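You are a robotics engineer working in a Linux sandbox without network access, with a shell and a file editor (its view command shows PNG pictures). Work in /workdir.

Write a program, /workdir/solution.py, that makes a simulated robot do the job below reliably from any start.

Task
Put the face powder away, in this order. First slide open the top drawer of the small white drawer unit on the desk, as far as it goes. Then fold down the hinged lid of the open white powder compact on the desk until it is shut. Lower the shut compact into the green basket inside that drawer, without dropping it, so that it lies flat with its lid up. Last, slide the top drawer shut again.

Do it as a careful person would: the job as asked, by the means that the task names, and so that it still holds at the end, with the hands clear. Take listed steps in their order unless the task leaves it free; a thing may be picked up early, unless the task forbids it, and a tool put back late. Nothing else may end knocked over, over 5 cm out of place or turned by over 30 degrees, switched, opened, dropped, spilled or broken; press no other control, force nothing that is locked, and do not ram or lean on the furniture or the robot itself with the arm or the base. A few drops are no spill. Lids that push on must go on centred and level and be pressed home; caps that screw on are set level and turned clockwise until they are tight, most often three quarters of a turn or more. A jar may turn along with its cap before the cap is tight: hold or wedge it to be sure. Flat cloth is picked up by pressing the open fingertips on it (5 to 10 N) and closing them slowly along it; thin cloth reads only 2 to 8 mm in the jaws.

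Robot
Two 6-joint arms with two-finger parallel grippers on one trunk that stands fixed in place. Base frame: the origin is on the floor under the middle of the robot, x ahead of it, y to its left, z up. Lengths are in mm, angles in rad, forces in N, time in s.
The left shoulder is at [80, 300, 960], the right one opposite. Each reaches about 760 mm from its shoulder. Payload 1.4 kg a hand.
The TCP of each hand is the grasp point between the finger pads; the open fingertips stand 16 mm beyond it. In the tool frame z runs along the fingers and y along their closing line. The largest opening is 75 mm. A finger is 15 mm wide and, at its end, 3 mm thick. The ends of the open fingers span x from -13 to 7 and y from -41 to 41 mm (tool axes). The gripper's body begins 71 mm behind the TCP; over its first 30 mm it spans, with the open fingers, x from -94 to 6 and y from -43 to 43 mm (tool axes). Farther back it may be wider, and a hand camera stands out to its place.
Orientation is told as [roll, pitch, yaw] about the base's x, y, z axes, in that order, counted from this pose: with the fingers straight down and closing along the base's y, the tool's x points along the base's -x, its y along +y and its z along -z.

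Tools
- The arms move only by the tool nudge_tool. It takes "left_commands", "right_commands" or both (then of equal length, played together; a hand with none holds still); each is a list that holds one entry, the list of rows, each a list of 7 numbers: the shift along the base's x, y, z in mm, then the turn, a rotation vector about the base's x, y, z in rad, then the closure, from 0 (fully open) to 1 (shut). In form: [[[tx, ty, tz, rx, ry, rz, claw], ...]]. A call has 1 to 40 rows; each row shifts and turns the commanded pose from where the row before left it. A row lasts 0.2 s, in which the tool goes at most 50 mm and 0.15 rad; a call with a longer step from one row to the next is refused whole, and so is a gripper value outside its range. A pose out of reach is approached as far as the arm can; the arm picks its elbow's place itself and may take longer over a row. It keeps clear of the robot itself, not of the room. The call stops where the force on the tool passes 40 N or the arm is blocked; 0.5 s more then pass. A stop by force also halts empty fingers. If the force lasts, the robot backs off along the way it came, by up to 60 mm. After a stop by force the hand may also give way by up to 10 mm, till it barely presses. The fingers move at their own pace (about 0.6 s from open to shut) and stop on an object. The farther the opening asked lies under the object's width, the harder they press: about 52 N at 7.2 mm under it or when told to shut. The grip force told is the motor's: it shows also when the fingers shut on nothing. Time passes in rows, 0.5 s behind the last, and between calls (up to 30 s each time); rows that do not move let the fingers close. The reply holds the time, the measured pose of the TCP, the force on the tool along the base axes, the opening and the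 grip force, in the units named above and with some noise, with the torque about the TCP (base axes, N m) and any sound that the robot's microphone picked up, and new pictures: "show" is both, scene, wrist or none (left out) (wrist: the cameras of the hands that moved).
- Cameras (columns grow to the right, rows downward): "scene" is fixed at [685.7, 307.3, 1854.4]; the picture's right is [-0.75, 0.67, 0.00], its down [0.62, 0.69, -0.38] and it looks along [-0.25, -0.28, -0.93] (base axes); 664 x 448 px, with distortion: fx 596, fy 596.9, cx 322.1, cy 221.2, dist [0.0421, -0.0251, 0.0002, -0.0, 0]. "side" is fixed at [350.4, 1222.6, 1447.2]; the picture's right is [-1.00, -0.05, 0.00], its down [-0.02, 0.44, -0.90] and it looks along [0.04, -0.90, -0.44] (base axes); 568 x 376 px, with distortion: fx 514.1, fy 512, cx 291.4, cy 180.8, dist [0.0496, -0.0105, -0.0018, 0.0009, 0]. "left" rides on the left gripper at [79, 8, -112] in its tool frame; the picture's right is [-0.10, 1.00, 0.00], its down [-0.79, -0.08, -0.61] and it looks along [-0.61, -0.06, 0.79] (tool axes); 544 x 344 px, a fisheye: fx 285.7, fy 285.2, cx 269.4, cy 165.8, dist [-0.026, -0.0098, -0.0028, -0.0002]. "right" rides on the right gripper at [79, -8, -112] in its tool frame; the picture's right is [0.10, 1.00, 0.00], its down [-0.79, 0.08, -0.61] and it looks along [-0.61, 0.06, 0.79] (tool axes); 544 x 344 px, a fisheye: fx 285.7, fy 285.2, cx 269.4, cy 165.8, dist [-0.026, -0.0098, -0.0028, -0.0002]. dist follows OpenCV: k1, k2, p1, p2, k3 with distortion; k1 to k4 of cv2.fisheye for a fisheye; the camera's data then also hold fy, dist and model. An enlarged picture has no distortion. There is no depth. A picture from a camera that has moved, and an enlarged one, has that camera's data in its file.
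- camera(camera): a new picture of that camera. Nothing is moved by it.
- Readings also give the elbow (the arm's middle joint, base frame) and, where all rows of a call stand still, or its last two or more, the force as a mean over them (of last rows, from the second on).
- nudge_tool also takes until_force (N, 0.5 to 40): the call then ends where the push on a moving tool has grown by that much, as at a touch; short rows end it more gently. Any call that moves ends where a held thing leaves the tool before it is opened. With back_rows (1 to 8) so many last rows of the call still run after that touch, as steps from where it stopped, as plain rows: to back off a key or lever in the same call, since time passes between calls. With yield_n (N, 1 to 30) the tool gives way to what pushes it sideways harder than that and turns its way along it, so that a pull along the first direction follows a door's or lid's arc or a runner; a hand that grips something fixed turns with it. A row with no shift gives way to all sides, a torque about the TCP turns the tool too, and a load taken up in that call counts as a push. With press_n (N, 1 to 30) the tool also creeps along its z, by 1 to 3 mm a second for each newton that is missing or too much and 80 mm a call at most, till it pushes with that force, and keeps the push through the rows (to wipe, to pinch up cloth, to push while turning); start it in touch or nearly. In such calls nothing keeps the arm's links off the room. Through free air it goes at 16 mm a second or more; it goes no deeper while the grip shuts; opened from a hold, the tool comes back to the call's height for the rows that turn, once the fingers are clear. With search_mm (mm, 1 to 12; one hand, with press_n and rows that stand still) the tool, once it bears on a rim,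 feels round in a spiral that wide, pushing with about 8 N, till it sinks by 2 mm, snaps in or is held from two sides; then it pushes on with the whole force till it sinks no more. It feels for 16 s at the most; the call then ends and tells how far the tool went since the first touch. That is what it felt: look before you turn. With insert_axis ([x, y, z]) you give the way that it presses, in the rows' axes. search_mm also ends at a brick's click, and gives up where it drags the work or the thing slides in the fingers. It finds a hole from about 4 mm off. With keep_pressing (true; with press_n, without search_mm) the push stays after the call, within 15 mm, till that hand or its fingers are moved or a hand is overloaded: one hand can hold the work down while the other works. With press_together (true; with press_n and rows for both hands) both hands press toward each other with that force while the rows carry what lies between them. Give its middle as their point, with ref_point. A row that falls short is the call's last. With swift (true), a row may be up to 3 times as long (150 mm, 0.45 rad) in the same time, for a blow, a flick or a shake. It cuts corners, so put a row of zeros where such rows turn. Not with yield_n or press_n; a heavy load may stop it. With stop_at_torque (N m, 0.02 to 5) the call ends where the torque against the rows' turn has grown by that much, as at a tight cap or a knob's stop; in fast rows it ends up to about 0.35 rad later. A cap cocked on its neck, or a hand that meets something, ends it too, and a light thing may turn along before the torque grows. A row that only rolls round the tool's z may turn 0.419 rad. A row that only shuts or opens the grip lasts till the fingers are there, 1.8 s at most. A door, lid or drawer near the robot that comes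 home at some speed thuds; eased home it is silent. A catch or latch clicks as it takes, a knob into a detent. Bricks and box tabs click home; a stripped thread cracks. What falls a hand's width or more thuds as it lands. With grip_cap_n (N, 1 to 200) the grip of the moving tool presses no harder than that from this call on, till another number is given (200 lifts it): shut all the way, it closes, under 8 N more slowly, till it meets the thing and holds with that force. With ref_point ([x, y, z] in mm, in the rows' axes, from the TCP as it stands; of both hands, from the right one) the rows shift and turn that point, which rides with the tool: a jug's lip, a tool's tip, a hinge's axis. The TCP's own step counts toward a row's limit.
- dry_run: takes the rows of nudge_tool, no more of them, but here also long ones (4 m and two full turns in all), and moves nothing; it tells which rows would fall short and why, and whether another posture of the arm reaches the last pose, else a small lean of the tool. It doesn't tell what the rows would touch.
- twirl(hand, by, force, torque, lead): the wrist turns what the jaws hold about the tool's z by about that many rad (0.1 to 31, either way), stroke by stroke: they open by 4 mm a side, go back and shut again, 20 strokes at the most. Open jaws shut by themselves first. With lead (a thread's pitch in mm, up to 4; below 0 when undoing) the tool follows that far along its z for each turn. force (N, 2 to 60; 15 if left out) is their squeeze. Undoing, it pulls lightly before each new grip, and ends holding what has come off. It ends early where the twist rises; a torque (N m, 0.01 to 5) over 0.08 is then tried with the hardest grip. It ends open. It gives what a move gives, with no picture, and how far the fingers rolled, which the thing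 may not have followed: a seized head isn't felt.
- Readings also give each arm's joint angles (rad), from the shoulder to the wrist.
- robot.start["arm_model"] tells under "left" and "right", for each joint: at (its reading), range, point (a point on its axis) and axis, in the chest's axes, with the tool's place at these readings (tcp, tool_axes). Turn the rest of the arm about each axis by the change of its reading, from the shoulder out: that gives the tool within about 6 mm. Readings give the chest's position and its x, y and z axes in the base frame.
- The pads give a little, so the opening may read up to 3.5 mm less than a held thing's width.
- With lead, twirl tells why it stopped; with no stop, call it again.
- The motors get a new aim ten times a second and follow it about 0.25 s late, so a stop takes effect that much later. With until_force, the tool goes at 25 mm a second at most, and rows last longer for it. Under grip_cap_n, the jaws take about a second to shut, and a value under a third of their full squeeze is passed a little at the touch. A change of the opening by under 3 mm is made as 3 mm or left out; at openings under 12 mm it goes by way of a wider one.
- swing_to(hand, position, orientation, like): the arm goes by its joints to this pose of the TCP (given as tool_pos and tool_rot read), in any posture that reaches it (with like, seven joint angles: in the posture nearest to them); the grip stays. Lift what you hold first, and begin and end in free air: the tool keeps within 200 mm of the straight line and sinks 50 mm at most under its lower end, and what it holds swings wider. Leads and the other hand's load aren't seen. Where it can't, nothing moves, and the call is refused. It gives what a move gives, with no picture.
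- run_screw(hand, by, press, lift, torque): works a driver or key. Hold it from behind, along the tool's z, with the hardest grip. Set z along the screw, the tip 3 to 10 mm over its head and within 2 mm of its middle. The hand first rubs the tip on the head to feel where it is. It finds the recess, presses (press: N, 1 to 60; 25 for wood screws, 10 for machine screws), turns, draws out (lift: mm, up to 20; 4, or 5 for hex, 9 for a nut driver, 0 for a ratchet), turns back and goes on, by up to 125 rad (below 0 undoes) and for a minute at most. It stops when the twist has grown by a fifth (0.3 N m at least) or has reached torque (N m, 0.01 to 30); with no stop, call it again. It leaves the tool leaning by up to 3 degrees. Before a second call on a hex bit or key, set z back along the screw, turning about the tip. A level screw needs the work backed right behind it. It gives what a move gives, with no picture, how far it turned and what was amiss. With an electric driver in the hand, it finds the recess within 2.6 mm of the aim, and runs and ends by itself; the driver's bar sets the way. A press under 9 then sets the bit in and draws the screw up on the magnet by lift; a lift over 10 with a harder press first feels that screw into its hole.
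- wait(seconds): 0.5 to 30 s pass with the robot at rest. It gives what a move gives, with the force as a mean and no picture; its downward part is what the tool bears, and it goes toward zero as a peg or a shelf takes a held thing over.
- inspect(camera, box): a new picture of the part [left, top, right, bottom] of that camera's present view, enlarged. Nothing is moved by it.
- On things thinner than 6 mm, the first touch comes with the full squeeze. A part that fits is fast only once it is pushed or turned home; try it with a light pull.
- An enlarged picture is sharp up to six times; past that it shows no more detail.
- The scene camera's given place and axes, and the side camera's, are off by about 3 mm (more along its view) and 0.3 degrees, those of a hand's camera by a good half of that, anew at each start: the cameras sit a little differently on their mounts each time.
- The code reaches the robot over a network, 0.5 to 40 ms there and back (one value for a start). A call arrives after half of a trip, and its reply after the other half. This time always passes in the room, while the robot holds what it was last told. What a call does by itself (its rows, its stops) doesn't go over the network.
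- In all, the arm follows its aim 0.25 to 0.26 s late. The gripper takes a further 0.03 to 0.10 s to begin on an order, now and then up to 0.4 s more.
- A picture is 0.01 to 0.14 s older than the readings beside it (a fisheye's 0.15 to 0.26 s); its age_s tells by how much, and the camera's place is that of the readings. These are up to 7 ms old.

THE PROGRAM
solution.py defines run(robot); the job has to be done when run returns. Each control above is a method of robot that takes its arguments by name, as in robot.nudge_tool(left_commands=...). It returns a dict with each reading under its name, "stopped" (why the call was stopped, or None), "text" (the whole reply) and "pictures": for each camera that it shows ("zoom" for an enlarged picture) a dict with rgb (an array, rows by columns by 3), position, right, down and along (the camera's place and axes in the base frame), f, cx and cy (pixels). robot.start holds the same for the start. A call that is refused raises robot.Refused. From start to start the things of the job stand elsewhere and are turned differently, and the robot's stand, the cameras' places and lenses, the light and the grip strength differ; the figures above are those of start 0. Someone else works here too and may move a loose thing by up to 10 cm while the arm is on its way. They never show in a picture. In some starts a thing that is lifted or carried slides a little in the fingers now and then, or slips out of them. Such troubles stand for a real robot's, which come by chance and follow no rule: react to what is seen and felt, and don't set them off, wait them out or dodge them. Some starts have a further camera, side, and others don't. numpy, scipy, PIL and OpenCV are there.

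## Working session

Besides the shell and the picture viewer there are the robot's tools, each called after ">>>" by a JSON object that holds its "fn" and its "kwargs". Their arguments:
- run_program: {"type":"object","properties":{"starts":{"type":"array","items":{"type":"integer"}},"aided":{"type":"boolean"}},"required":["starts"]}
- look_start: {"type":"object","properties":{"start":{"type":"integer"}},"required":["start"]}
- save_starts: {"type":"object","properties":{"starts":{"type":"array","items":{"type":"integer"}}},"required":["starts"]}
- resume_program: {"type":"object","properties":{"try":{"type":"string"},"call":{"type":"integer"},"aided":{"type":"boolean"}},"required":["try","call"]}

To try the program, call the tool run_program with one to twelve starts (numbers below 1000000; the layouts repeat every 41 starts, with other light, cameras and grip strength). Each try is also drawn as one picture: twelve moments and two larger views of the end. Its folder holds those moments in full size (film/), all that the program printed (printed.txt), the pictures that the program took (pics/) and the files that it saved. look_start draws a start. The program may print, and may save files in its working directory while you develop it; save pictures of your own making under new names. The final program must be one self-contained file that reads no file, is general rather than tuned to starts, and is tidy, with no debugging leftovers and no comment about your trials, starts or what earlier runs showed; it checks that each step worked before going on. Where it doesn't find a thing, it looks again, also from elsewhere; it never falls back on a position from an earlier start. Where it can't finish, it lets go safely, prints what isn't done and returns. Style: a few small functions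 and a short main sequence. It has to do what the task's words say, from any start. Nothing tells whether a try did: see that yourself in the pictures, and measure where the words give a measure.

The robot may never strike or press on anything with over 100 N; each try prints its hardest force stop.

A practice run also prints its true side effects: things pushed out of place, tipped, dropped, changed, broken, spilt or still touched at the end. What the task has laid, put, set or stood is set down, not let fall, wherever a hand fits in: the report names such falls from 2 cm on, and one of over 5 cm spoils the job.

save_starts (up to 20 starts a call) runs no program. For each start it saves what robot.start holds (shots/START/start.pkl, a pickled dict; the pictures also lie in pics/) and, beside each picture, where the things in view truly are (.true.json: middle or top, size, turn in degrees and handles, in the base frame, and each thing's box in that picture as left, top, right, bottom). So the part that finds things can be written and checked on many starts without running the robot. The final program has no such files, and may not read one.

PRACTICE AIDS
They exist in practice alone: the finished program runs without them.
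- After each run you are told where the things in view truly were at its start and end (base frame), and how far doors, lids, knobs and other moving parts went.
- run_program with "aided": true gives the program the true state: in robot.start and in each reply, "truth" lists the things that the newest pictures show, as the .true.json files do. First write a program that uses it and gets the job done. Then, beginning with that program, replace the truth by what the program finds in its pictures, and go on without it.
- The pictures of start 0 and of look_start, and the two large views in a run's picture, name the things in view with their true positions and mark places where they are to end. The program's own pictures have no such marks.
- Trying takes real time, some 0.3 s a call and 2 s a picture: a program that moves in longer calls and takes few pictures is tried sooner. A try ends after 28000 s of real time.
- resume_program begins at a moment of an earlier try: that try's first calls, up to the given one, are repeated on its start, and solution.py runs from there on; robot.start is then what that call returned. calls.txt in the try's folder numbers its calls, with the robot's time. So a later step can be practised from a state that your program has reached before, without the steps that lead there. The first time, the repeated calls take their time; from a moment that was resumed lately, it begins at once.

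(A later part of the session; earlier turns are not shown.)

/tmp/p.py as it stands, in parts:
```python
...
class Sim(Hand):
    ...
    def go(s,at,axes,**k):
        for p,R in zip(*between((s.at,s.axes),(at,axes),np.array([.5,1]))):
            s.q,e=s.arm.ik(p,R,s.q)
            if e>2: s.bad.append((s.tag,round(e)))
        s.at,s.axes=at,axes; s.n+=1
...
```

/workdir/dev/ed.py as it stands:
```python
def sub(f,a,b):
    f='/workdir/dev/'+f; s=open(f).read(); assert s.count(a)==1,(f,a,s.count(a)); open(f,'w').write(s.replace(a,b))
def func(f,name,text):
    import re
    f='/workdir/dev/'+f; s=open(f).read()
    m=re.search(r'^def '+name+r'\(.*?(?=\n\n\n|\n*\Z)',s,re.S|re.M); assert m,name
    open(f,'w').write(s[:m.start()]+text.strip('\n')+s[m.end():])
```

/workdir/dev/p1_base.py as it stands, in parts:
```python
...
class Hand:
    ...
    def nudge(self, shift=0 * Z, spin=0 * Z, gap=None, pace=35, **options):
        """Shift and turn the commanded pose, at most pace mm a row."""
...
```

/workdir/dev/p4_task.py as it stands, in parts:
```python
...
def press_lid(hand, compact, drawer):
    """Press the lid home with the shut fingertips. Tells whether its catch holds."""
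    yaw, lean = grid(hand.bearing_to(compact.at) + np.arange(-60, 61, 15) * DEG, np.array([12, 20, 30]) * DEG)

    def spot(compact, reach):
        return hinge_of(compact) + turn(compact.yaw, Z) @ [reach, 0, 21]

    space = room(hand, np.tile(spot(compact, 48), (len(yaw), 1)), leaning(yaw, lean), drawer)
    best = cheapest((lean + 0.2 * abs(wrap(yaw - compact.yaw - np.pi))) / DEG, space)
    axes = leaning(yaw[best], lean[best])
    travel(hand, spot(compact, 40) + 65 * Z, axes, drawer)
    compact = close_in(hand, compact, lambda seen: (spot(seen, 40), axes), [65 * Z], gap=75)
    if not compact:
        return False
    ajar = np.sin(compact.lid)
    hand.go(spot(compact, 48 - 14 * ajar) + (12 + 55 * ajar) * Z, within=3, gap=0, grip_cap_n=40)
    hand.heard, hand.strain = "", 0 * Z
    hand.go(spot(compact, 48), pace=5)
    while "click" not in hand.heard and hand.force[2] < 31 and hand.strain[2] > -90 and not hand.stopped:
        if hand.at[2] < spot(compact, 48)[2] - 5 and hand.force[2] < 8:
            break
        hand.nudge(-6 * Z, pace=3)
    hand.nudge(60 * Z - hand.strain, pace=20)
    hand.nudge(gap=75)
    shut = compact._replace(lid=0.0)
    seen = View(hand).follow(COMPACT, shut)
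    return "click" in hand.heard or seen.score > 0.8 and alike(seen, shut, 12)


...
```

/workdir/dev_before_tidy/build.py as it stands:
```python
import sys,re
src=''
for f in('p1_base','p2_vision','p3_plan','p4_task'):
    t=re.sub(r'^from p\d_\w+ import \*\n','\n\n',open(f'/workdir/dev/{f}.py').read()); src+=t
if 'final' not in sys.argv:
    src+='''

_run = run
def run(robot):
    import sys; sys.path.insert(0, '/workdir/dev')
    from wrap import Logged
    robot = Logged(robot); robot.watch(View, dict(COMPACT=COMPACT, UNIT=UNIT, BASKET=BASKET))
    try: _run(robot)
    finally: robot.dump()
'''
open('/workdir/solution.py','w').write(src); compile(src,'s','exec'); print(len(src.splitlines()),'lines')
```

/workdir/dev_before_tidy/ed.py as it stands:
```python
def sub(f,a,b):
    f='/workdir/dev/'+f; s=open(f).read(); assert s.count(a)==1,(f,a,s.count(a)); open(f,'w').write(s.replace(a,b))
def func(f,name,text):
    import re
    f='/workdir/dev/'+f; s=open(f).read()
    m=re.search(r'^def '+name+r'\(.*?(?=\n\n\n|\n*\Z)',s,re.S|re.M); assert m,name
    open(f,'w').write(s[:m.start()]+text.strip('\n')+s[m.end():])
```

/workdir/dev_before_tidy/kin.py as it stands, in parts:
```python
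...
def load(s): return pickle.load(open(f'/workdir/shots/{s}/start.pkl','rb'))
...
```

>>> {"fn": "run_program", "kwargs": {"starts": [92,93,94], "aided": true}}

```text
start 92: the program ran to its end; ended at 403 s after 252 calls; force stops 0; side effects: desk powder was dropped, not set down; picture: runs/023_start92/film.png
truly, at the start (base frame, mm): face drawer middle [886.0, -320.0, 939.0], slid to 0.0 (shut 0.0, open 320.0); setting powder compact lid middle [489.0, 339.0, 758.0], turned to 100.0 degrees (shut 0.0, open 125.0); setting powder compact middle [456.0, 322.0, 724.0], turned -61.0 degrees; green basket middle [805.0, -266.0, 948.0], turned -130.0 degrees; pink-cased rose lipstick cap middle [505.0, -85.0, 760.0], turned -141.0 degrees; navy-cased mocha lipstick cap middle [551.0, -128.0, 740.0], turned -152.0 degrees; champagne-cased red lipstick middle [642.0, -210.0, 772.0], turned -144.0 degrees; navy-cased mocha lipstick middle [536.0, -98.0, 740.0], turned -152.0 degrees; clear-capped coral lipstick cap middle [623.0, -172.0, 756.0], turned 49.0 degrees; clear-capped coral lipstick bullet middle [623.0, -172.0, 757.0], slid to 33.0 (shut -1.0, open 34.0); lilac-cased currant lipstick middle [641.0, -212.0, 752.0], turned -136.0 degrees; champagne-cased red lipstick cap middle [665.0, -240.0, 771.0], turned -144.0 degrees; clear-capped coral lipstick middle [650.0, -195.0, 761.0], turned 49.0 degrees; nude liquid lipstick cap middle [519.0, -39.0, 755.0], turned 162.0 degrees; nudes basket middle [540.0, -71.0, 756.0], turned -134.0 degrees; lilac-cased currant lipstick cap middle [666.0, -239.0, 752.0], turned -136.0 degrees
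truly, at the end (base frame, mm): face drawer middle [665.0, -100.0, 939.0], slid to 311.5 (shut 0.0, open 320.0); setting powder compact lid middle [643.0, 150.0, 730.0], turned to -0.0 degrees (shut 0.0, open 125.0); setting powder compact middle [643.0, 150.0, 724.0], turned -124.0 degrees; green basket middle [585.0, -46.0, 948.0], turned -130.0 degrees; clear lip gloss middle [649.0, 60.0, 752.0], turned -138.0 degrees; white basket middle [707.0, 299.0, 748.0], turned -128.0 degrees; peach shimmer lip gloss middle [665.0, 59.0, 764.0], turned -138.0 degrees; pale pink lip gloss middle [616.0, 23.0, 759.0], turned -141.0 degrees; yellow lip oil middle [634.0, 27.0, 755.0], turned -145.0 degrees; orange liquid lipstick cap middle [657.0, 22.0, 762.0], turned 28.0 degrees; brick red lip lacquer middle [586.0, 3.0, 749.0], turned -137.0 degrees; bronze-cased brown lipstick middle [518.0, -8.0, 739.0], turned 136.0 degrees; lip balm tube middle [598.0, -3.0, 762.0], turned -142.0 degrees; gloss basket middle [636.0, 19.0, 756.0], turned -138.0 degrees; nude liquid lipstick middle [523.0, -25.0, 755.0], turned 162.0 degrees; clear-capped taupe lipstick middle [552.0, -23.0, 739.0], turned -135.0 degrees
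truly, parts that move: face drawer slides from 0 (shut) to 320 (open) mm: 0 at the start, 0 to 320 on the way, 311.5 at the end; setting powder compact lid turns from 0 (shut) to 125 (open) degrees: 100 at the start, -0 to 100 on the way, -0 at the end; clear-capped coral lipstick bullet slides from -1 (shut) to 34 (open) mm: 33 at the start, 33 to 33 on the way, 33 at the end; clear-capped dusky pink lipstick sleeve turns from 0 (shut) to 540 (open) degrees: 270 at the start, 270 to 270 on the way, 270 at the end; clear-capped dusky pink lipstick bullet slides from -1 (shut) to 23 (open) mm: 11 at the start, 11 to 11 on the way, 11 at the end; lip drawer slides from 0 (shut) to 320 (open) mm: 320 at the start, 320 to 320 on the way, 320 at the end; green eyeshadow palette lid turns from 0 (shut) to 125 (open) degrees: -0 at the start, -0 to -0 on the way, -0 at the end; blush compact lid turns from 0 (shut) to 125 (open) degrees: -0 at the start, -0 to -0 on the way, -0 at the end
Not done: lay it in the basket, shut the drawer (the arm has no room to work there)

start 93: the program ran to its end; ended at 348 s after 209 calls; force stops 0; side effects: desk powder was dropped, not set down; picture: runs/023_start93/film.png
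truly, at the start (base frame, mm): face drawer middle [850.0, -285.0, 939.0], slid to 0.0 (shut 0.0, open 320.0); setting powder compact lid middle [476.0, 160.0, 758.0], turned to 100.0 degrees (shut 0.0, open 125.0); setting powder compact middle [453.0, 132.0, 724.0], turned -40.0 degrees; green basket middle [753.0, -243.0, 948.0], turned -134.0 degrees; champagne-cased red lipstick middle [607.0, -175.0, 772.0], turned -144.0 degrees; lilac-cased currant lipstick middle [605.0, -177.0, 752.0], turned -136.0 degrees; champagne-cased red lipstick cap middle [629.0, -204.0, 771.0], turned -144.0 degrees; navy-cased mocha lipstick cap middle [516.0, -92.0, 740.0], turned -152.0 degrees; clear-capped coral lipstick cap middle [588.0, -137.0, 756.0], turned 49.0 degrees; clear-capped coral lipstick bullet middle [587.0, -136.0, 757.0], slid to 33.0 (shut -1.0, open 34.0); clear-capped coral lipstick sleeve middle [602.0, -149.0, 759.0], turned to 810.0 degrees (shut 0.0, open 810.0); lilac-cased currant lipstick cap middle [631.0, -204.0, 752.0], turned -136.0 degrees; clear-capped coral lipstick middle [615.0, -160.0, 761.0], turned 49.0 degrees; pink-cased rose lipstick cap middle [469.0, -49.0, 760.0], turned -141.0 degrees; copper lip gloss middle [606.0, -154.0, 738.0], turned -138.0 degrees; navy-cased mocha lipstick middle [500.0, -63.0, 740.0], turned -152.0 degrees
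truly, at the end (base frame, mm): face drawer middle [643.0, -77.0, 939.0], slid to 293.2 (shut 0.0, open 320.0); setting powder compact lid middle [460.0, 151.0, 730.0], turned to -0.0 degrees (shut 0.0, open 125.0); setting powder compact middle [460.0, 151.0, 724.0], turned -55.0 degrees; green basket middle [548.0, -37.0, 948.0], turned -134.0 degrees; bronze-cased brown lipstick middle [486.0, 25.0, 739.0], turned 136.0 degrees; nude liquid lipstick middle [491.0, 7.0, 755.0], turned 162.0 degrees; rose lip tint middle [561.0, 59.0, 751.0], turned -140.0 degrees; bronze-cased brown lipstick cap middle [464.0, 3.0, 739.0], turned 136.0 degrees; brick red lip lacquer middle [553.0, 36.0, 749.0], turned -137.0 degrees; pale pink lip gloss middle [584.0, 56.0, 759.0], turned -141.0 degrees; pink-cased rose lipstick middle [452.0, -27.0, 752.0], turned -141.0 degrees; berry lip gloss middle [575.0, 61.0, 739.0], turned -142.0 degrees; nude liquid lipstick cap middle [486.0, -6.0, 755.0], turned 162.0 degrees; clear-capped taupe lipstick middle [520.0, 10.0, 739.0], turned -135.0 degrees; slim gold-cased sand lipstick cap middle [473.0, -14.0, 736.0], turned 133.0 degrees; lip balm tube middle [566.0, 29.0, 762.0], turned -142.0 degrees
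truly, parts that move: face drawer slides from 0 (shut) to 320 (open) mm: 0 at the start, 0 to 320 on the way, 293.2 at the end; setting powder compact lid turns from 0 (shut) to 125 (open) degrees: 100 at the start, -0 to 100 on the way, -0 at the end; clear-capped coral lipstick bullet slides from -1 (shut) to 34 (open) mm: 33 at the start, 33 to 33 on the way, 33 at the end; clear-capped coral lipstick sleeve turns from 0 (shut) to 810 (open) degrees: 810 at the start, 810 to 810 on the way, 810 at the end; clear-capped dusky pink lipstick sleeve turns from 0 (shut) to 540 (open) degrees: 270 at the start, 270 to 270 on the way, 270 at the end; clear-capped dusky pink lipstick bullet slides from -1 (shut) to 23 (open) mm: 11 at the start, 11 to 11 on the way, 11 at the end; lip drawer slides from 0 (shut) to 320 (open) mm: 320 at the start, 320 to 320 on the way, 320 at the end; green eyeshadow palette lid turns from 0 (shut) to 125 (open) degrees: -0 at the start, -0 to -0 on the way, -0 at the end
Not done: lay it in the basket, shut the drawer (the arm has no room to work there)

start 94: the program ran to its end; ended at 331 s after 211 calls; force stops 1, the hardest at 40 N; side effects: none; picture: runs/023_start94/film.png
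truly, at the start (base frame, mm): face drawer middle [815.0, -249.0, 939.0], slid to 0.0 (shut 0.0, open 320.0); setting powder compact lid middle [468.0, 407.0, 758.0], turned to 100.0 degrees (shut 0.0, open 125.0); setting powder compact middle [431.0, 411.0, 724.0], turned -95.0 degrees; green basket middle [780.0, -158.0, 948.0], turned 112.0 degrees; champagne-cased red lipstick middle [571.0, -140.0, 772.0], turned -144.0 degrees; champagne-cased red lipstick cap middle [594.0, -169.0, 771.0], turned -144.0 degrees; rose lip tint middle [523.0, 97.0, 751.0], turned -140.0 degrees; lilac-cased currant lipstick middle [570.0, -142.0, 752.0], turned -136.0 degrees; lilac-cased currant lipstick cap middle [596.0, -168.0, 752.0], turned -136.0 degrees; clear lip gloss middle [579.0, 131.0, 752.0], turned -138.0 degrees; pale pink lip gloss middle [546.0, 94.0, 759.0], turned -141.0 degrees; mini lip gloss middle [518.0, 87.0, 738.0], turned -136.0 degrees; yellow lip oil middle [564.0, 98.0, 755.0], turned -145.0 degrees; bronze-cased brown lipstick middle [448.0, 63.0, 739.0], turned 136.0 degrees; peach shimmer lip gloss middle [594.0, 129.0, 764.0], turned -138.0 degrees; clear-capped coral lipstick sleeve middle [567.0, -114.0, 759.0], turned to 810.0 degrees (shut 0.0, open 810.0)
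truly, at the end (base frame, mm): face drawer middle [815.0, -249.0, 939.0], slid to -0.0 (shut 0.0, open 320.0); setting powder compact lid middle [775.0, -155.0, 932.0], turned to -0.0 degrees (shut 0.0, open 125.0); setting powder compact middle [775.0, -155.0, 926.0], turned -149.0 degrees; green basket middle [778.0, -159.0, 948.0], turned 112.0 degrees; mulberry lip cream middle [651.0, 11.0, 783.0], turned -138.0 degrees; gold-cased chestnut lipstick middle [614.0, -21.0, 757.0], turned -138.0 degrees; mauve-cased crimson lipstick middle [579.0, -72.0, 758.0], turned -137.0 degrees; black-cased berry liquid lipstick middle [612.0, -73.0, 756.0], turned -139.0 degrees; coral lip gloss middle [647.0, -33.0, 757.0], turned -141.0 degrees; gold-cased chestnut lipstick cap middle [641.0, -52.0, 757.0], turned -138.0 degrees; gold-capped cinnamon lipstick middle [639.0, 5.0, 757.0], turned -141.0 degrees; lip balm tube cap middle [550.0, 39.0, 763.0], turned -142.0 degrees; mulberry lip cream cap middle [664.0, -4.0, 778.0], turned -138.0 degrees; lip drawer middle [589.0, -23.0, 747.0], slid to 320.0 (shut 0.0, open 320.0); rust lip liner cap middle [529.0, -12.0, 754.0], turned -111.0 degrees; clear-capped dusky pink lipstick cap middle [523.0, 6.0, 758.0], turned -117.0 degrees
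truly, parts that move: face drawer slides from 0 (shut) to 320 (open) mm: 0 at the start, 0 to 320 on the way, -0 at the end; setting powder compact lid turns from 0 (shut) to 125 (open) degrees: 100 at the start, -0 to 100 on the way, -0 at the end; clear-capped coral lipstick sleeve turns from 0 (shut) to 810 (open) degrees: 810 at the start, 810 to 810 on the way, 810 at the end; clear-capped coral lipstick bullet slides from -1 (shut) to 34 (open) mm: 33 at the start, 33 to 33 on the way, 33 at the end; clear-capped dusky pink lipstick sleeve turns from 0 (shut) to 540 (open) degrees: 270 at the start, 270 to 270 on the way, 270 at the end; clear-capped dusky pink lipstick bullet slides from -1 (shut) to 23 (open) mm: 11 at the start, 11 to 11 on the way, 11 at the end; lip drawer slides from 0 (shut) to 320 (open) mm: 320 at the start, 320 to 320 on the way, 320 at the end; green eyeshadow palette lid turns from 0 (shut) to 125 (open) degrees: -0 at the start, -0 to -0 on the way, -0 at the end
```

```bash
cd /workdir; cat dev/inject.json; for s in 92 93; do echo == $s; grep "find_basket/look_at" runs/023_start$s/trace.txt | head -1 | cut -c1-150; grep "open_drawer/slide" runs/023_start$s/trace.txt | tail -1| cut -c1-150; awk '/INJECTED/{f=1} f' runs/023_start$s/trace.txt | grep -v "fit BASKET" | grep "=\| C\[\|!" | cut -c1-135 | tail -n +8 | head -60; done
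```

```text
[["", "hover/travel", 1, 0.6]]
== 92
 39 find_basket/look_at t78 d[0,0,0] p[577,10,1121] F[-6,3,-3] g75   D320 C[456,322,724] y-151 t0 L100 B[578,-40] y-130
 34 open_drawer/slide t66 d[0,0,0] p[510,76,938] F[1,1,1] g50  
145 lies_in_basket/look_at t257 d[0,0,0] p[576,-49,1074] F[4,-3,1] g75   D320 C[450,212,724] y145 t0 L-0 B[578,-40] y-130
      = search COMPACT [606,44,976] y-40 L0 tilt[11.6 -5.9] s0.83 e47
147 lies_in_basket/look_at t260 d[0,0,0] p[549,-8,1120] F[-1,1,-3] g75   D320 C[450,212,724] y145 t0 L-0 B[578,-40] y-130
      = search COMPACT [597,53,977] y-39 L-0 tilt[ 6.4 -7.6] s0.81 e73
149 find_compact/look_at t264 d[0,0,0] p[505,234,925] F[1,-1,1] g75   D320 C[450,212,724] y145 t0 L-0 B[578,-40] y-130
      = search COMPACT [430,192,714] y146 L-1 tilt[ 7.2 -2.6] s0.96 e494
151 find_compact/look_at t269 d[0,0,0] p[473,178,889] F[1,1,2] g75   D320 C[450,212,724] y145 t0 L-0 B[578,-40] y-130
      = search COMPACT [432,209,702] y146 L2 tilt[ 3.3 -3.5] s0.97 e512
155 press_lid/close_in t278 d[0,0,0] p[423,214,796] F[2,0,0] g75   D320 C[450,212,724] y145 t0 L-0 B[578,-40] y-130
      = follow COMPACT [452,215,710] y146 L2 tilt[1.3 3. ] s0.98 e551
176 press_lid t299 d[130,-23,152] p[562,203,786] F[-11,3,0] g0  !the left forearm leant on something, up to 5 N:  
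178 press_lid t301 d[0,0,0] p[568,201,789] F[-6,1,1] g75   D312 C[537,199,724] y145 t0 L-0 B[585,-46] y-130
      = follow COMPACT [459,224,760] y140 L-23 tilt[-1.4  8.9] s0.38 e1
181 find_compact/look_at t306 d[0,0,0] p[383,227,885] F[-4,1,0] g75   D312 C[537,199,724] y145 t0 L-0 B[585,-46] y-130
      = search COMPACT [592,78,730] y156 L1 tilt[10.7 -4.7] s0.78 e139
183 find_compact/look_at t312 d[0,0,0] p[442,225,905] F[-6,1,-1] g75   D312 C[537,199,724] y145 t0 L-0 B[585,-46] y-130
      = search COMPACT [532,203,710] y146 L3 tilt[1.7 2. ] s0.97 e530
185 find_compact/look_at t318 d[0,0,0] p[490,226,860] F[-2,0,0] g75   D312 C[537,199,724] y145 t0 L-0 B[585,-46] y-130
      = search COMPACT [532,199,707] y146 L3 tilt[2.2 1. ] s0.97 e536
189 press_lid/close_in t325 d[0,0,0] p[526,205,802] F[-5,2,0] g75   D312 C[537,199,724] y145 t0 L-0 B[585,-46] y-130
      = follow COMPACT [536,201,711] y146 L3 tilt[0.7 1.5] s0.98 e554
209 press_lid t347 d[85,-13,154] p[588,203,770] F[0,0,2] g0  !left hand out of reach, approached as far as the arm can: row 8 (row 8: t
211 press_lid t349 d[0,0,0] p[587,203,771] F[-2,0,1] g74   D312 C[603,189,724] y145 t0 L-0 B[585,-46] y-130
      = follow COMPACT [594,198,721] y147 L2 tilt[-0.   2.2] s0.98 e569
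214 find_compact/look_at t354 d[0,0,0] p[502,234,896] F[-4,1,0] g74   D312 C[603,189,724] y145 t0 L-0 B[585,-46] y-130
      = search COMPACT [603,186,713] y146 L2 tilt[3.2 3.3] s0.98 e382
216 find_compact/look_at t360 d[0,0,0] p[558,245,843] F[5,-1,0] g74   D312 C[603,189,724] y145 t0 L-0 B[585,-46] y-130
      = search COMPACT [598,181,709] y147 L0 tilt[5.  0.1] s0.98 e534
220 press_lid/close_in t367 d[0,0,0] p[592,186,803] F[-2,0,0] g74   D312 C[603,189,724] y145 t0 L-0 B[585,-46] y-130
      = follow COMPACT [606,188,708] y146 L1 tilt[1.3 3. ] s0.97 e368
243 press_lid t391 d[90,-16,155] p[659,188,750] F[-3,1,0] g0  !left hand out of reach, approached as far as the arm can: row 8 (row 8: 
245 press_lid t393 d[0,0,0] p[666,187,757] F[2,-1,2] g75   D312 C[646,149,724] y144 t0 L-0 B[585,-46] y-130
      = follow COMPACT [638,153,720] y145 L0 tilt[-0.1  2.7] s0.91 e346
246 look_at/travel t394 d[-49,49,124] p[632,204,778] F[5,0,-3] g75  !left hand out of reach, approached as far as the arm can: row 3 (r
248 find_compact/look_at t398 d[0,0,0] p[548,240,884] F[6,0,-1] g75   D312 C[643,150,724] y146 t0 L-0 B[585,-46] y-130
      = search COMPACT [646,150,714] y145 L2 tilt[2.3 4.4] s0.89 e360
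250 find_compact/look_at t402 d[0,0,0] p[510,229,826] F[1,1,2] g75   D312 C[643,150,724] y146 t0 L-0 B[585,-46] y-130
      = search COMPACT [645,153,715] y145 L2 tilt[2.  4.8] s0.89 e367
== 93
 42 find_basket/look_at t81 d[0,0,0] p[563,18,1128] F[-5,3,-3] g75   D320 C[453,132,724] y-130 t0 L100 B[527,-16] y-134
 37 open_drawer/slide t70 d[0,0,0] p[468,102,948] F[2,1,0] g50  
170 lies_in_basket/look_at t289 d[0,0,0] p[551,-43,1100] F[-6,4,-3] g75   D320 C[426,168,724] y-141 t0 L-0 B[527,-16] y-134
      = search COMPACT [628,-68,957] y44 L0 tilt[ 4.4 11.1] s0.50 e42
172 lies_in_basket/look_at t292 d[0,0,0] p[511,9,1119] F[2,-3,2] g75   D320 C[426,168,724] y-141 t0 L-0 B[527,-16] y-134
      = search COMPACT [504,5,941] y138 L0 tilt[ 6.7 -5.5] s0.60 e50
174 find_compact/look_at t296 d[0,0,0] p[473,296,917] F[1,-1,2] g75   D320 C[426,168,724] y-141 t0 L-0 B[527,-16] y-134
      = search COMPACT [602,311,722] y138 L95 tilt[9.9 0.8] s0.65 e73
176 find_compact/look_at t301 d[0,0,0] p[537,291,918] F[-5,1,0] g75   D320 C[426,168,724] y-141 t0 L-0 B[527,-16] y-134
      = search COMPACT [620,330,719] y-133 L14 tilt[1.9 5.2] s0.74 e103
178 find_compact/look_at t306 d[0,0,0] p[471,373,916] F[4,0,-1] g75   D320 C[426,168,724] y-141 t0 L-0 B[527,-16] y-134
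      = search COMPACT [623,345,749] y-135 L-4 tilt[0.3 9. ] s0.67 e110
180 find_compact/look_at t311 d[0,0,0] p[466,215,923] F[-4,2,0] g75   D320 C[426,168,724] y-141 t0 L-0 B[527,-16] y-134
      = search COMPACT [425,161,706] y-139 L1 tilt[2.7 2.4] s0.97 e260
182 find_compact/look_at t316 d[0,0,0] p[412,204,863] F[-2,2,-1] g75   D320 C[426,168,724] y-141 t0 L-0 B[527,-16] y-134
      = search COMPACT [426,163,710] y-139 L1 tilt[4.5 3.6] s0.96 e493
187 press_lid/close_in t324 d[0,0,0] p[419,156,804] F[-3,1,1] g75   D320 C[426,168,724] y-141 t0 L-0 B[527,-16] y-134
      = follow COMPACT [426,159,707] y-140 L6 tilt[6.4 1.7] s0.95 e261
202 press_lid t340 d[58,-25,121] p[429,139,756] F[-6,1,-7] g0  !the left forearm leant on something, up to 11 N:  
203 press_lid t341 d[0,0,0] p[428,139,756] F[-5,1,-6] g75  !the left forearm leant on something, up to 7 N:  
204 press_lid t342 d[0,0,0] p[428,139,756] F[-4,2,-6] g75  !the left forearm leant on something, up to 7 N:   D293 C[460,151,724] y-145
      = follow COMPACT [466,153,714] y-143 L0 tilt[0.9 3.3] s0.96 e393
205 look_at/travel t344 d[-83,118,135] p[390,239,923] F[0,-2,0] g75  !the left forearm leant on something, up to 8 N:  
207 find_compact/look_at t348 d[0,0,0] p[388,208,889] F[-3,1,-1] g75   D293 C[460,151,724] y-145 t0 L-0 B[548,-37] y-134
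      = search COMPACT [464,144,715] y-142 L1 tilt[5.6 3.7] s0.96 e481
```

```bash
cd /workdir; grep " press_lid " runs/023_start92/trace.txt | cut -c1-100 | sed -n 1,36p; echo; grep " press_lid " runs/023_start93/trace.txt | cut -c1-100; cat > /tmp/press.py <<'EOF'
import pickle,glob,numpy as np,sys
np.set_printoptions(precision=0,suppress=True)
for d in sorted(sum([glob.glob(f'/workdir/runs/{a}*') for a in sys.argv[1:]],[])):
    L=pickle.load(open(d+'/log.pkl','rb')); seq=[];out=[]
    for tag,k,r in L:
        if tag=='press_lid':
            dd=np.sum(k['left_commands'][0],0)
            if dd[2]>40 and seq:
                a,b=seq[0],seq[-1]
                out.append(f"n{len(seq)} d{np.subtract(b['left_tool_pos'],a['left_tool_pos'])} F{b['left_force'][2]:.0f} {'click' if any('click' in s.get('heard','') for s in seq) else 'NO'}"); seq=[]
            elif dd[2]<-2: seq.append(r)
        else: seq=[]
    print(d[-11:],' | '.join(out))
EOF
python3 /tmp/press.py 019 020 021 022 023
```

```text
 95 press_lid t176 d[6,-1,-12] p[400,221,792] F[0,-1,1] g34  
 96 press_lid t178 d[-8,4,-46] p[396,223,748] F[0,-1,2] g0  
 97 press_lid t179 d[0,0,-6] p[395,224,742] F[0,-1,1] g0  
 98 press_lid t180 d[0,0,-6] p[396,224,736] F[1,0,2] g0  
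 99 press_lid t182 d[4,-1,62] p[393,224,787] F[0,0,-3] g0  
100 press_lid t183 d[0,0,0] p[394,225,789] F[2,-1,-2] g75  
101 press_lid t183 d[0,0,0] p[394,225,789] F[2,-1,0] g75   D320 C[472,232,724] y139 t0 L37 B[578,-40
110 press_lid t203 d[-4,1,-22] p[467,242,792] F[-6,1,1] g0  
111 press_lid t206 d[-8,5,-45] p[462,244,751] F[1,0,3] g0  
112 press_lid t207 d[0,0,-6] p[462,244,750] F[0,-1,4] g0  
113 press_lid t208 d[0,0,-6] p[462,244,749] F[-3,-1,7] g0  
114 press_lid t209 d[0,0,-6] p[462,244,746] F[-3,1,9] g0  !heard: click 
115 press_lid t210 d[3,-3,77] p[459,243,797] F[0,0,-2] g0  
116 press_lid t211 d[0,0,0] p[459,243,797] F[0,0,-1] g75  
117 press_lid t212 d[0,0,0] p[459,243,797] F[0,1,-2] g75   D320 C[473,232,724] y139 t0 L-0 B[578,-40
156 press_lid t279 d[14,11,-44] p[436,225,759] F[-6,0,2] g47  
157 press_lid t280 d[1,0,-6] p[439,224,752] F[-2,1,2] g19  
158 press_lid t281 d[-2,1,-13] p[442,224,744] F[0,0,3] g0  
159 press_lid t282 d[0,0,-6] p[442,224,744] F[-2,1,6] g0  
160 press_lid t282 d[0,0,-6] p[442,224,743] F[-5,0,12] g0  
161 press_lid t284 d[0,0,-6] p[448,223,743] F[-5,2,14] g0  
162 press_lid t284 d[0,0,-6] p[456,222,742] F[-6,1,15] g0  
163 press_lid t285 d[0,0,-6] p[463,221,741] F[-7,2,18] g0  
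164 press_lid t286 d[0,0,-6] p[463,221,741] F[-9,1,21] g0  
165 press_lid t287 d[0,0,-6] p[481,219,740] F[-7,1,20] g0  
166 press_lid t288 d[0,0,-6] p[482,219,740] F[-8,1,24] g0  
167 press_lid t289 d[0,0,-6] p[500,216,738] F[-6,0,23] g0  
168 press_lid t290 d[0,0,-6] p[508,215,737] F[-9,0,23] g0  
169 press_lid t291 d[0,0,-6] p[516,214,737] F[-6,0,24] g0  
170 press_lid t292 d[0,0,-6] p[523,212,736] F[-8,0,25] g0  
171 press_lid t293 d[0,0,-6] p[533,210,734] F[-6,0,23] g0  
172 press_lid t294 d[0,0,-6] p[541,209,734] F[-7,0,24] g0  
173 press_lid t295 d[0,0,-6] p[546,207,732] F[-8,1,25] g0  
174 press_lid t296 d[0,0,-6] p[554,206,731] F[-7,2,25] g0  
175 press_lid t297 d[0,0,-6] p[567,202,729] F[-1,0,20] g0  
176 press_lid t299 d[130,-23,152] p[562,203,786] F[-11,3,0] g0  !the left forearm leant on something

135 press_lid t236 d[20,12,-25] p[415,282,787] F[-2,0,0] g40  
136 press_lid t237 d[-1,1,-8] p[414,284,780] F[0,1,0] g6  
137 press_lid t239 d[-5,-5,-35] p[415,281,748] F[-2,1,5] g0  
138 press_lid t240 d[0,0,-6] p[415,281,747] F[-2,2,9] g0  
139 press_lid t241 d[0,0,-6] p[415,281,744] F[-2,2,10] g0  !heard: click 
140 press_lid t242 d[5,2,72] p[411,281,795] F[0,1,-2] g0  
141 press_lid t244 d[0,0,0] p[412,281,797] F[0,0,-2] g75  
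142 press_lid t244 d[0,0,0] p[412,281,797] F[-1,1,-1] g75   D320 C[418,287,724] y-137 t0 L-0 B[527,-
188 press_lid t326 d[-5,-7,-50] p[417,148,758] F[-2,1,3] g40  
189 press_lid t327 d[-3,1,-4] p[413,149,753] F[-3,2,2] g12  
190 press_lid t328 d[-1,-1,-17] p[418,146,742] F[-2,2,5] g0  
191 press_lid t329 d[0,0,-6] p[423,144,741] F[-5,3,10] g0  
192 press_lid t330 d[0,0,-6] p[430,141,741] F[-4,2,10] g0  
193 press_lid t331 d[0,0,-6] p[438,138,740] F[-3,2,11] g0  
194 press_lid t332 d[0,0,-6] p[444,135,739] F[-5,1,14] g0  
195 press_lid t333 d[0,0,-6] p[452,132,739] F[-5,2,13] g0  
196 press_lid t334 d[0,0,-6] p[458,129,738] F[-4,2,16] g0  
197 press_lid t334 d[0,0,-6] p[467,126,737] F[-4,3,17] g0  
198 press_lid t335 d[0,0,-6] p[470,124,736] F[-7,4,18] g0  
199 press_lid t336 d[0,0,-6] p[470,123,736] F[-10,5,25] g0  
200 press_lid t337 d[0,0,-6] p[470,124,734] F[-14,6,29] g0  
201 press_lid t338 d[0,0,-6] p[471,123,731] F[-15,6,32] g0  
202 press_lid t340 d[58,-25,121] p[429,139,756] F[-6,1,-7] g0  !the left forearm leant on something,
203 press_lid t341 d[0,0,0] p[428,139,756] F[-5,1,-6] g75  !the left forearm leant on something, up 
204 press_lid t342 d[0,0,0] p[428,139,756] F[-4,2,-6] g75  !the left forearm leant on something, up 
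019_start45 n5 d[ -2.  -3. -34.] F14 click
019_start48 n4 d[ -5.   5. -42.] F2 NO | n5 d[ -3.   8. -33.] F14 click
019_start53 n6 d[ -6.   0. -38.] F-0 click
019_start54 n8 d[ -4.   4. -41.] F18 click
019_start55 n3 d[ -3.  -2. -33.] F6 click
019_start56 n6 d[ -6.  -2. -37.] F16 click
019_start57 n6 d[ -7.   2. -30.] F12 click
019_start58 n7 d[ -6.   2. -26.] F1 click
020_start59 n5 d[  0.   0. -39.] F11 click
020_start60 n4 d[ -5.   4. -31.] F11 click
020_start61 n4 d[ -7.   1. -28.] F9 click
020_start62 n4 d[ -1.  -1. -28.] F1 click
020_start63 n4 d[ -7.   2. -26.] F12 click
020_start64 n6 d[ -6.   7. -40.] F14 click
020_start65 n7 d[ -3.   2. -32.] F0 click
020_start66 n6 d[ -0.   4. -32.] F12 click
021_start67 n5 d[ -5.  -0. -22.] F15 click
021_start68 n6 d[ -5.   2. -38.] F11 click
021_start69 n5 d[ -5.   5. -33.] F10 click
021_start70 n6 d[ -6.   0. -36.] F16 click
021_start82 n4 d[ -4.   2. -31.] F12 click
021_start83 n5 d[-12.   2. -30.] F1 click
021_start84 n4 d[ -2.   2. -27.] F12 click
021_start85 n6 d[ -4.   2. -44.] F13 click
021_start86 n5 d[ -1.  -4. -37.] F12 click
021_start87 n5 d[  1.   0. -28.] F12 click
021_start88 n5 d[  4.  -2. -36.] F12 click
021_start89 n3 d[  0.   3. -23.] F10 click
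022_start90 n5 d[ -8.  -4. -42.] F10 click | n9 d[ -3.   4. -19.] F33 NO
022_start91 n5 d[ -4.   1. -31.] F15 click | n10 d[  6.   2. -22.] F33 NO
023_start92 n4 d[ -4.   3. -56.] F2 NO | n5 d[ -5.   2. -45.] F9 click | n20 d[131. -22. -30.] F20 NO | n18 d[ 83.  -9. -17.] F24 NO | n20 d[ 89. -11. -23.] F12 NO
023_start93 n5 d[ -0.  -2. -43.] F10 click | n14 d[ 54. -25. -27.] F32 NO
023_start94 n6 d[ -5.  -0. -35.] F-0 click | n10 d[ -2.   2. -17.] F33 NO
```

```bash
cd /workdir/dev; python3 - <<'EOF'
from ed import *
sub('p4_task.py','''    hand.go(spot(compact, 48), pace=5)
    while''','''    hand.go(spot(compact, 48), pace=5)
    touch = hand.at
    while''')
sub('p4_task.py','''        hand.nudge(-6 * Z, pace=3)
    hand.nudge(60 * Z''','''        hand.nudge((touch - hand.at) * [0.8, 0.8, 0] - 6 * Z, pace=3)   # the soft arm drifts as it presses
    hand.nudge(60 * Z''')
EOF
cd ..; python3 dev/build.py; cat /tmp/p.py | head -50
```

```text
968 lines
import sys,time; sys.path.insert(0,'/workdir/dev')
from p3_plan import *
import p3_plan
from kin import load,truth,Arm
np.set_printoptions(precision=0,suppress=True,linewidth=170)
class Sim(Hand):
    def __init__(s,S): s.base=np.array([60,300,960.]); s.at=np.array([300,450,1000.]); s.axes=leaning(0,0); s.gap=75; s.arm=Arm(S,'left'); s.q=None; s.n=0; s.bad=[]; s.name='left'; s.level=None
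    def go(s,at,axes,**k):
        for p,R in zip(*between((s.at,s.axes),(at,axes),np.array([.5,1]))):
            s.q,e=s.arm.ik(p,R,s.q)
            if e>2: s.bad.append((s.tag,round(e)))
        s.at,s.axes=at,axes; s.n+=1
p3_plan.View=lambda *a:None
for s in range(30):
    T=truth(s); H=Sim(load(s)); out=heading(135*DEG)
    D=Thing(np.array(T['face drawer']['handles'][0])+320*out,135*DEG)
    c=T['setting powder compact']; C=Thing(np.array(c['centre'])-4*Z,(c['yaw']-90)*DEG,100*DEG)
    o=f'{s:2d}'
    try:
        for rep in range(3):
            H.tag='cl'; look_at(H,C.at,300,D)
            lid,side,lean=plan_pinch(H,C,D); at=lid_pose(hinge_of(C),C.yaw,C.lid,1,0)[0]; axes=lid_pose(0,C.yaw,lid,side,lean)[1]
            o+=f' pinch {lid/DEG:.0f} {side} {lean/DEG:.0f} r{room(H,at[None],axes[None],D)[0]:.0f}'
            H.tag='tp'; travel(H,at-55*axes[:,2],axes,D); H.go(at,axes)
            path=plan_carry(H,C._replace(lid=lid),D,side,lean)[0]; r=room(H,*map(np.array,zip(*path)),D,4); H.tag='carry'
            for p in path: H.go(*p)
            F=H.axes@(turn(side*90*DEG,X)@turn(-90*DEG,Y)@turn(-lean,Y)).T; yaw=bearing(F[:,1])-90*DEG; l=np.arctan2(F[2,0],F[:,0]@heading(yaw))
            o+=f' r{r[1:7].min():.0f},{r[7:].min():.0f} ->{l/DEG:.0f}'; C=Thing(work_spot(H,D),yaw,l)
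            H.tag='back'; H.go(H.at-45*H.axes[:,2]+5*Z,H.axes); H.go(H.at+40*Z,H.axes)
            if l<38*DEG: break
        if 'green basket' in T:
            g=T['green basket']; B=Thing((np.array(g['centre'])+320*out)*[1,1,0]+FLOOR*Z,g['yaw']*DEG)
            t0=time.time(); H.level=plan_landing(H,B,D)[2]; t0=time.time()-t0; at,yaw,lean=plan_landing(H,B,D); path=plan_descent(H,at,yaw,lean)
            y=C.yaw+np.arange(4)*90*DEG; o+=f' pick r{room(H,C.at-15*heading(y)+17*Z,leaning(y,lean),D,75).max():.0f}'
            cam=at+path[-1][1]@HAND_BALLS[-1,:3]
            o+=f' land {(yaw-H.bearing_to(at))/DEG:.0f} {lean/DEG:.0f} r{room_in_basket(H,*map(np.array,zip(*path)),B,D)} cam{seen_from(D,cam)} {t0:.1f}s'
            H.go(work_spot(H,D)+120*Z,leaning(0,lean)); H.tag='hov'; travel(H,*path[0],D); H.tag='desc'
            for p in path: H.go(*p)
    except Failed as e: o+=f' FAILED {H.tag}'
    print(o,H.bad[:3] or '')
```

>>> {"fn": "run_program", "kwargs": {"starts": [92,93], "aided": true}}

```text
start 92: the program ran to its end; ended at 378 s after 229 calls; force stops 1, the hardest at 40 N; side effects: none; picture: runs/024_start92/film.png
truly, at the start (base frame, mm): face drawer middle [886.0, -320.0, 939.0], slid to 0.0 (shut 0.0, open 320.0); setting powder compact lid middle [489.0, 339.0, 758.0], turned to 100.0 degrees (shut 0.0, open 125.0); setting powder compact middle [456.0, 322.0, 724.0], turned -61.0 degrees; green basket middle [805.0, -266.0, 948.0], turned -130.0 degrees; pink-cased rose lipstick cap middle [505.0, -85.0, 760.0], turned -141.0 degrees; navy-cased mocha lipstick cap middle [551.0, -128.0, 740.0], turned -152.0 degrees; champagne-cased red lipstick middle [642.0, -210.0, 772.0], turned -144.0 degrees; navy-cased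 mocha lipstick middle [536.0, -98.0, 740.0], turned -152.0 degrees; clear-capped coral lipstick cap middle [623.0, -172.0, 756.0], turned 49.0 degrees; clear-capped coral lipstick bullet middle [623.0, -172.0, 757.0], slid to 33.0 (shut -1.0, open 34.0); lilac-cased currant lipstick middle [641.0, -212.0, 752.0], turned -136.0 degrees; champagne-cased red lipstick cap middle [665.0, -240.0, 771.0], turned -144.0 degrees; clear-capped coral lipstick middle [650.0, -195.0, 761.0], turned 49.0 degrees; nude liquid lipstick cap middle [519.0, -39.0, 755.0], turned 162.0 degrees; nudes basket middle [540.0, -71.0, 756.0], turned -134.0 degrees; lilac-cased currant lipstick cap middle [666.0, -239.0, 752.0], turned -136.0 degrees
truly, at the end (base frame, mm): face drawer middle [886.0, -320.0, 939.0], slid to -0.0 (shut 0.0, open 320.0); setting powder compact lid middle [816.0, -274.0, 932.0], turned to -0.0 degrees (shut 0.0, open 125.0); setting powder compact middle [816.0, -274.0, 926.0], turned -53.0 degrees; green basket middle [809.0, -263.0, 948.0], turned -133.0 degrees; mulberry lip cream middle [722.0, -60.0, 783.0], turned -138.0 degrees; gold-cased chestnut lipstick middle [685.0, -91.0, 757.0], turned -138.0 degrees; mauve-cased crimson lipstick middle [650.0, -143.0, 758.0], turned -137.0 degrees; coral lip gloss middle [718.0, -103.0, 757.0], turned -141.0 degrees; black-cased berry liquid lipstick middle [682.0, -144.0, 756.0], turned -139.0 degrees; lip balm tube cap middle [620.0, -32.0, 763.0], turned -142.0 degrees; gold-capped cinnamon lipstick middle [710.0, -65.0, 757.0], turned -141.0 degrees; mulberry lip cream cap middle [735.0, -75.0, 778.0], turned -138.0 degrees; gold-cased chestnut lipstick cap middle [712.0, -122.0, 757.0], turned -138.0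 degrees; lip drawer middle [659.0, -94.0, 747.0], slid to 320.0 (shut 0.0, open 320.0); pale pink lip gloss cap middle [633.0, 3.0, 759.0], turned -141.0 degrees; rust lip liner cap middle [599.0, -83.0, 754.0], turned -111.0 degrees
truly, parts that move: face drawer slides from 0 (shut) to 320 (open) mm: 0 at the start, 0 to 320 on the way, -0 at the end; setting powder compact lid turns from 0 (shut) to 125 (open) degrees: 100 at the start, -0 to 100 on the way, -0 at the end; clear-capped coral lipstick bullet slides from -1 (shut) to 34 (open) mm: 33 at the start, 33 to 33 on the way, 33 at the end; clear-capped dusky pink lipstick sleeve turns from 0 (shut) to 540 (open) degrees: 270 at the start, 270 to 270 on the way, 270 at the end; clear-capped dusky pink lipstick bullet slides from -1 (shut) to 23 (open) mm: 11 at the start, 11 to 11 on the way, 11 at the end; lip drawer slides from 0 (shut) to 320 (open) mm: 320 at the start, 320 to 320 on the way, 320 at the end; green eyeshadow palette lid turns from 0 (shut) to 125 (open) degrees: -0 at the start, -0 to -0 on the way, -0 at the end; blush compact lid turns from 0 (shut) to 125 (open) degrees: -0 at the start, -0 to -0 on the way, -0 at the end

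start 93: the program ran to its end; ended at 474 s after 290 calls; force stops 1, the hardest at 43 N; side effects: none; picture: runs/024_start93/film.png
truly, at the start (base frame, mm): face drawer middle [850.0, -285.0, 939.0], slid to 0.0 (shut 0.0, open 320.0); setting powder compact lid middle [476.0, 160.0, 758.0], turned to 100.0 degrees (shut 0.0, open 125.0); setting powder compact middle [453.0, 132.0, 724.0], turned -40.0 degrees; green basket middle [753.0, -243.0, 948.0], turned -134.0 degrees; champagne-cased red lipstick middle [607.0, -175.0, 772.0], turned -144.0 degrees; lilac-cased currant lipstick middle [605.0, -177.0, 752.0], turned -136.0 degrees; champagne-cased red lipstick cap middle [629.0, -204.0, 771.0], turned -144.0 degrees; navy-cased mocha lipstick cap middle [516.0, -92.0, 740.0], turned -152.0 degrees; clear-capped coral lipstick cap middle [588.0, -137.0, 756.0], turned 49.0 degrees; clear-capped coral lipstick bullet middle [587.0, -136.0, 757.0], slid to 33.0 (shut -1.0, open 34.0); clear-capped coral lipstick sleeve middle [602.0, -149.0, 759.0], turned to 810.0 degrees (shut 0.0, open 810.0); lilac-cased currant lipstick cap middle [631.0, -204.0, 752.0], turned -136.0 degrees; clear-capped coral lipstick middle [615.0, -160.0, 761.0], turned 49.0 degrees; pink-cased rose lipstick cap middle [469.0, -49.0, 760.0], turned -141.0 degrees; copper lip gloss middle [606.0, -154.0, 738.0], turned -138.0 degrees; navy-cased mocha lipstick middle [500.0, -63.0, 740.0], turned -152.0 degrees
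truly, at the end (base frame, mm): face drawer middle [850.0, -285.0, 939.0], slid to -0.0 (shut 0.0, open 320.0); setting powder compact lid middle [746.0, -252.0, 932.0], turned to -0.0 degrees (shut 0.0, open 125.0); setting powder compact middle [746.0, -252.0, 926.0], turned -139.0 degrees; green basket middle [753.0, -247.0, 948.0], turned -134.0 degrees; mulberry lip cream middle [686.0, -25.0, 783.0], turned -138.0 degrees; gold-cased chestnut lipstick middle [649.0, -56.0, 757.0], turned -138.0 degrees; mauve-cased crimson lipstick middle [615.0, -108.0, 758.0], turned -137.0 degrees; black-cased berry liquid lipstick middle [647.0, -109.0, 756.0], turned -139.0 degrees; coral lip gloss middle [683.0, -68.0, 757.0], turned -141.0 degrees; gold-cased chestnut lipstick cap middle [677.0, -87.0, 757.0], turned -138.0 degrees; gold-capped cinnamon lipstick middle [675.0, -30.0, 757.0], turned -141.0 degrees; lip balm tube cap middle [585.0, 3.0, 763.0], turned -142.0 degrees; mulberry lip cream cap middle [699.0, -39.0, 778.0], turned -138.0 degrees; lip drawer middle [624.0, -58.0, 747.0], slid to 320.0 (shut 0.0, open 320.0); rust lip liner cap middle [564.0, -47.0, 754.0], turned -111.0 degrees; clear-capped dusky pink lipstick cap middle [558.0, -30.0, 758.0], turned -117.0 degrees
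truly, parts that move: face drawer slides from 0 (shut) to 320 (open) mm: 0 at the start, 0 to 320 on the way, -0 at the end; setting powder compact lid turns from 0 (shut) to 125 (open) degrees: 100 at the start, -0 to 100 on the way, -0 at the end; clear-capped coral lipstick bullet slides from -1 (shut) to 34 (open) mm: 33 at the start, 33 to 33 on the way, 33 at the end; clear-capped coral lipstick sleeve turns from 0 (shut) to 810 (open) degrees: 810 at the start, 810 to 810 on the way, 810 at the end; clear-capped dusky pink lipstick sleeve turns from 0 (shut) to 540 (open) degrees: 270 at the start, 270 to 270 on the way, 270 at the end; clear-capped dusky pink lipstick bullet slides from -1 (shut) to 23 (open) mm: 11 at the start, 11 to 11 on the way, 11 at the end; lip drawer slides from 0 (shut) to 320 (open) mm: 320 at the start, 320 to 320 on the way, 320 at the end; green eyeshadow palette lid turns from 0 (shut) to 125 (open) degrees: -0 at the start, -0 to -0 on the way, -0 at the end
```

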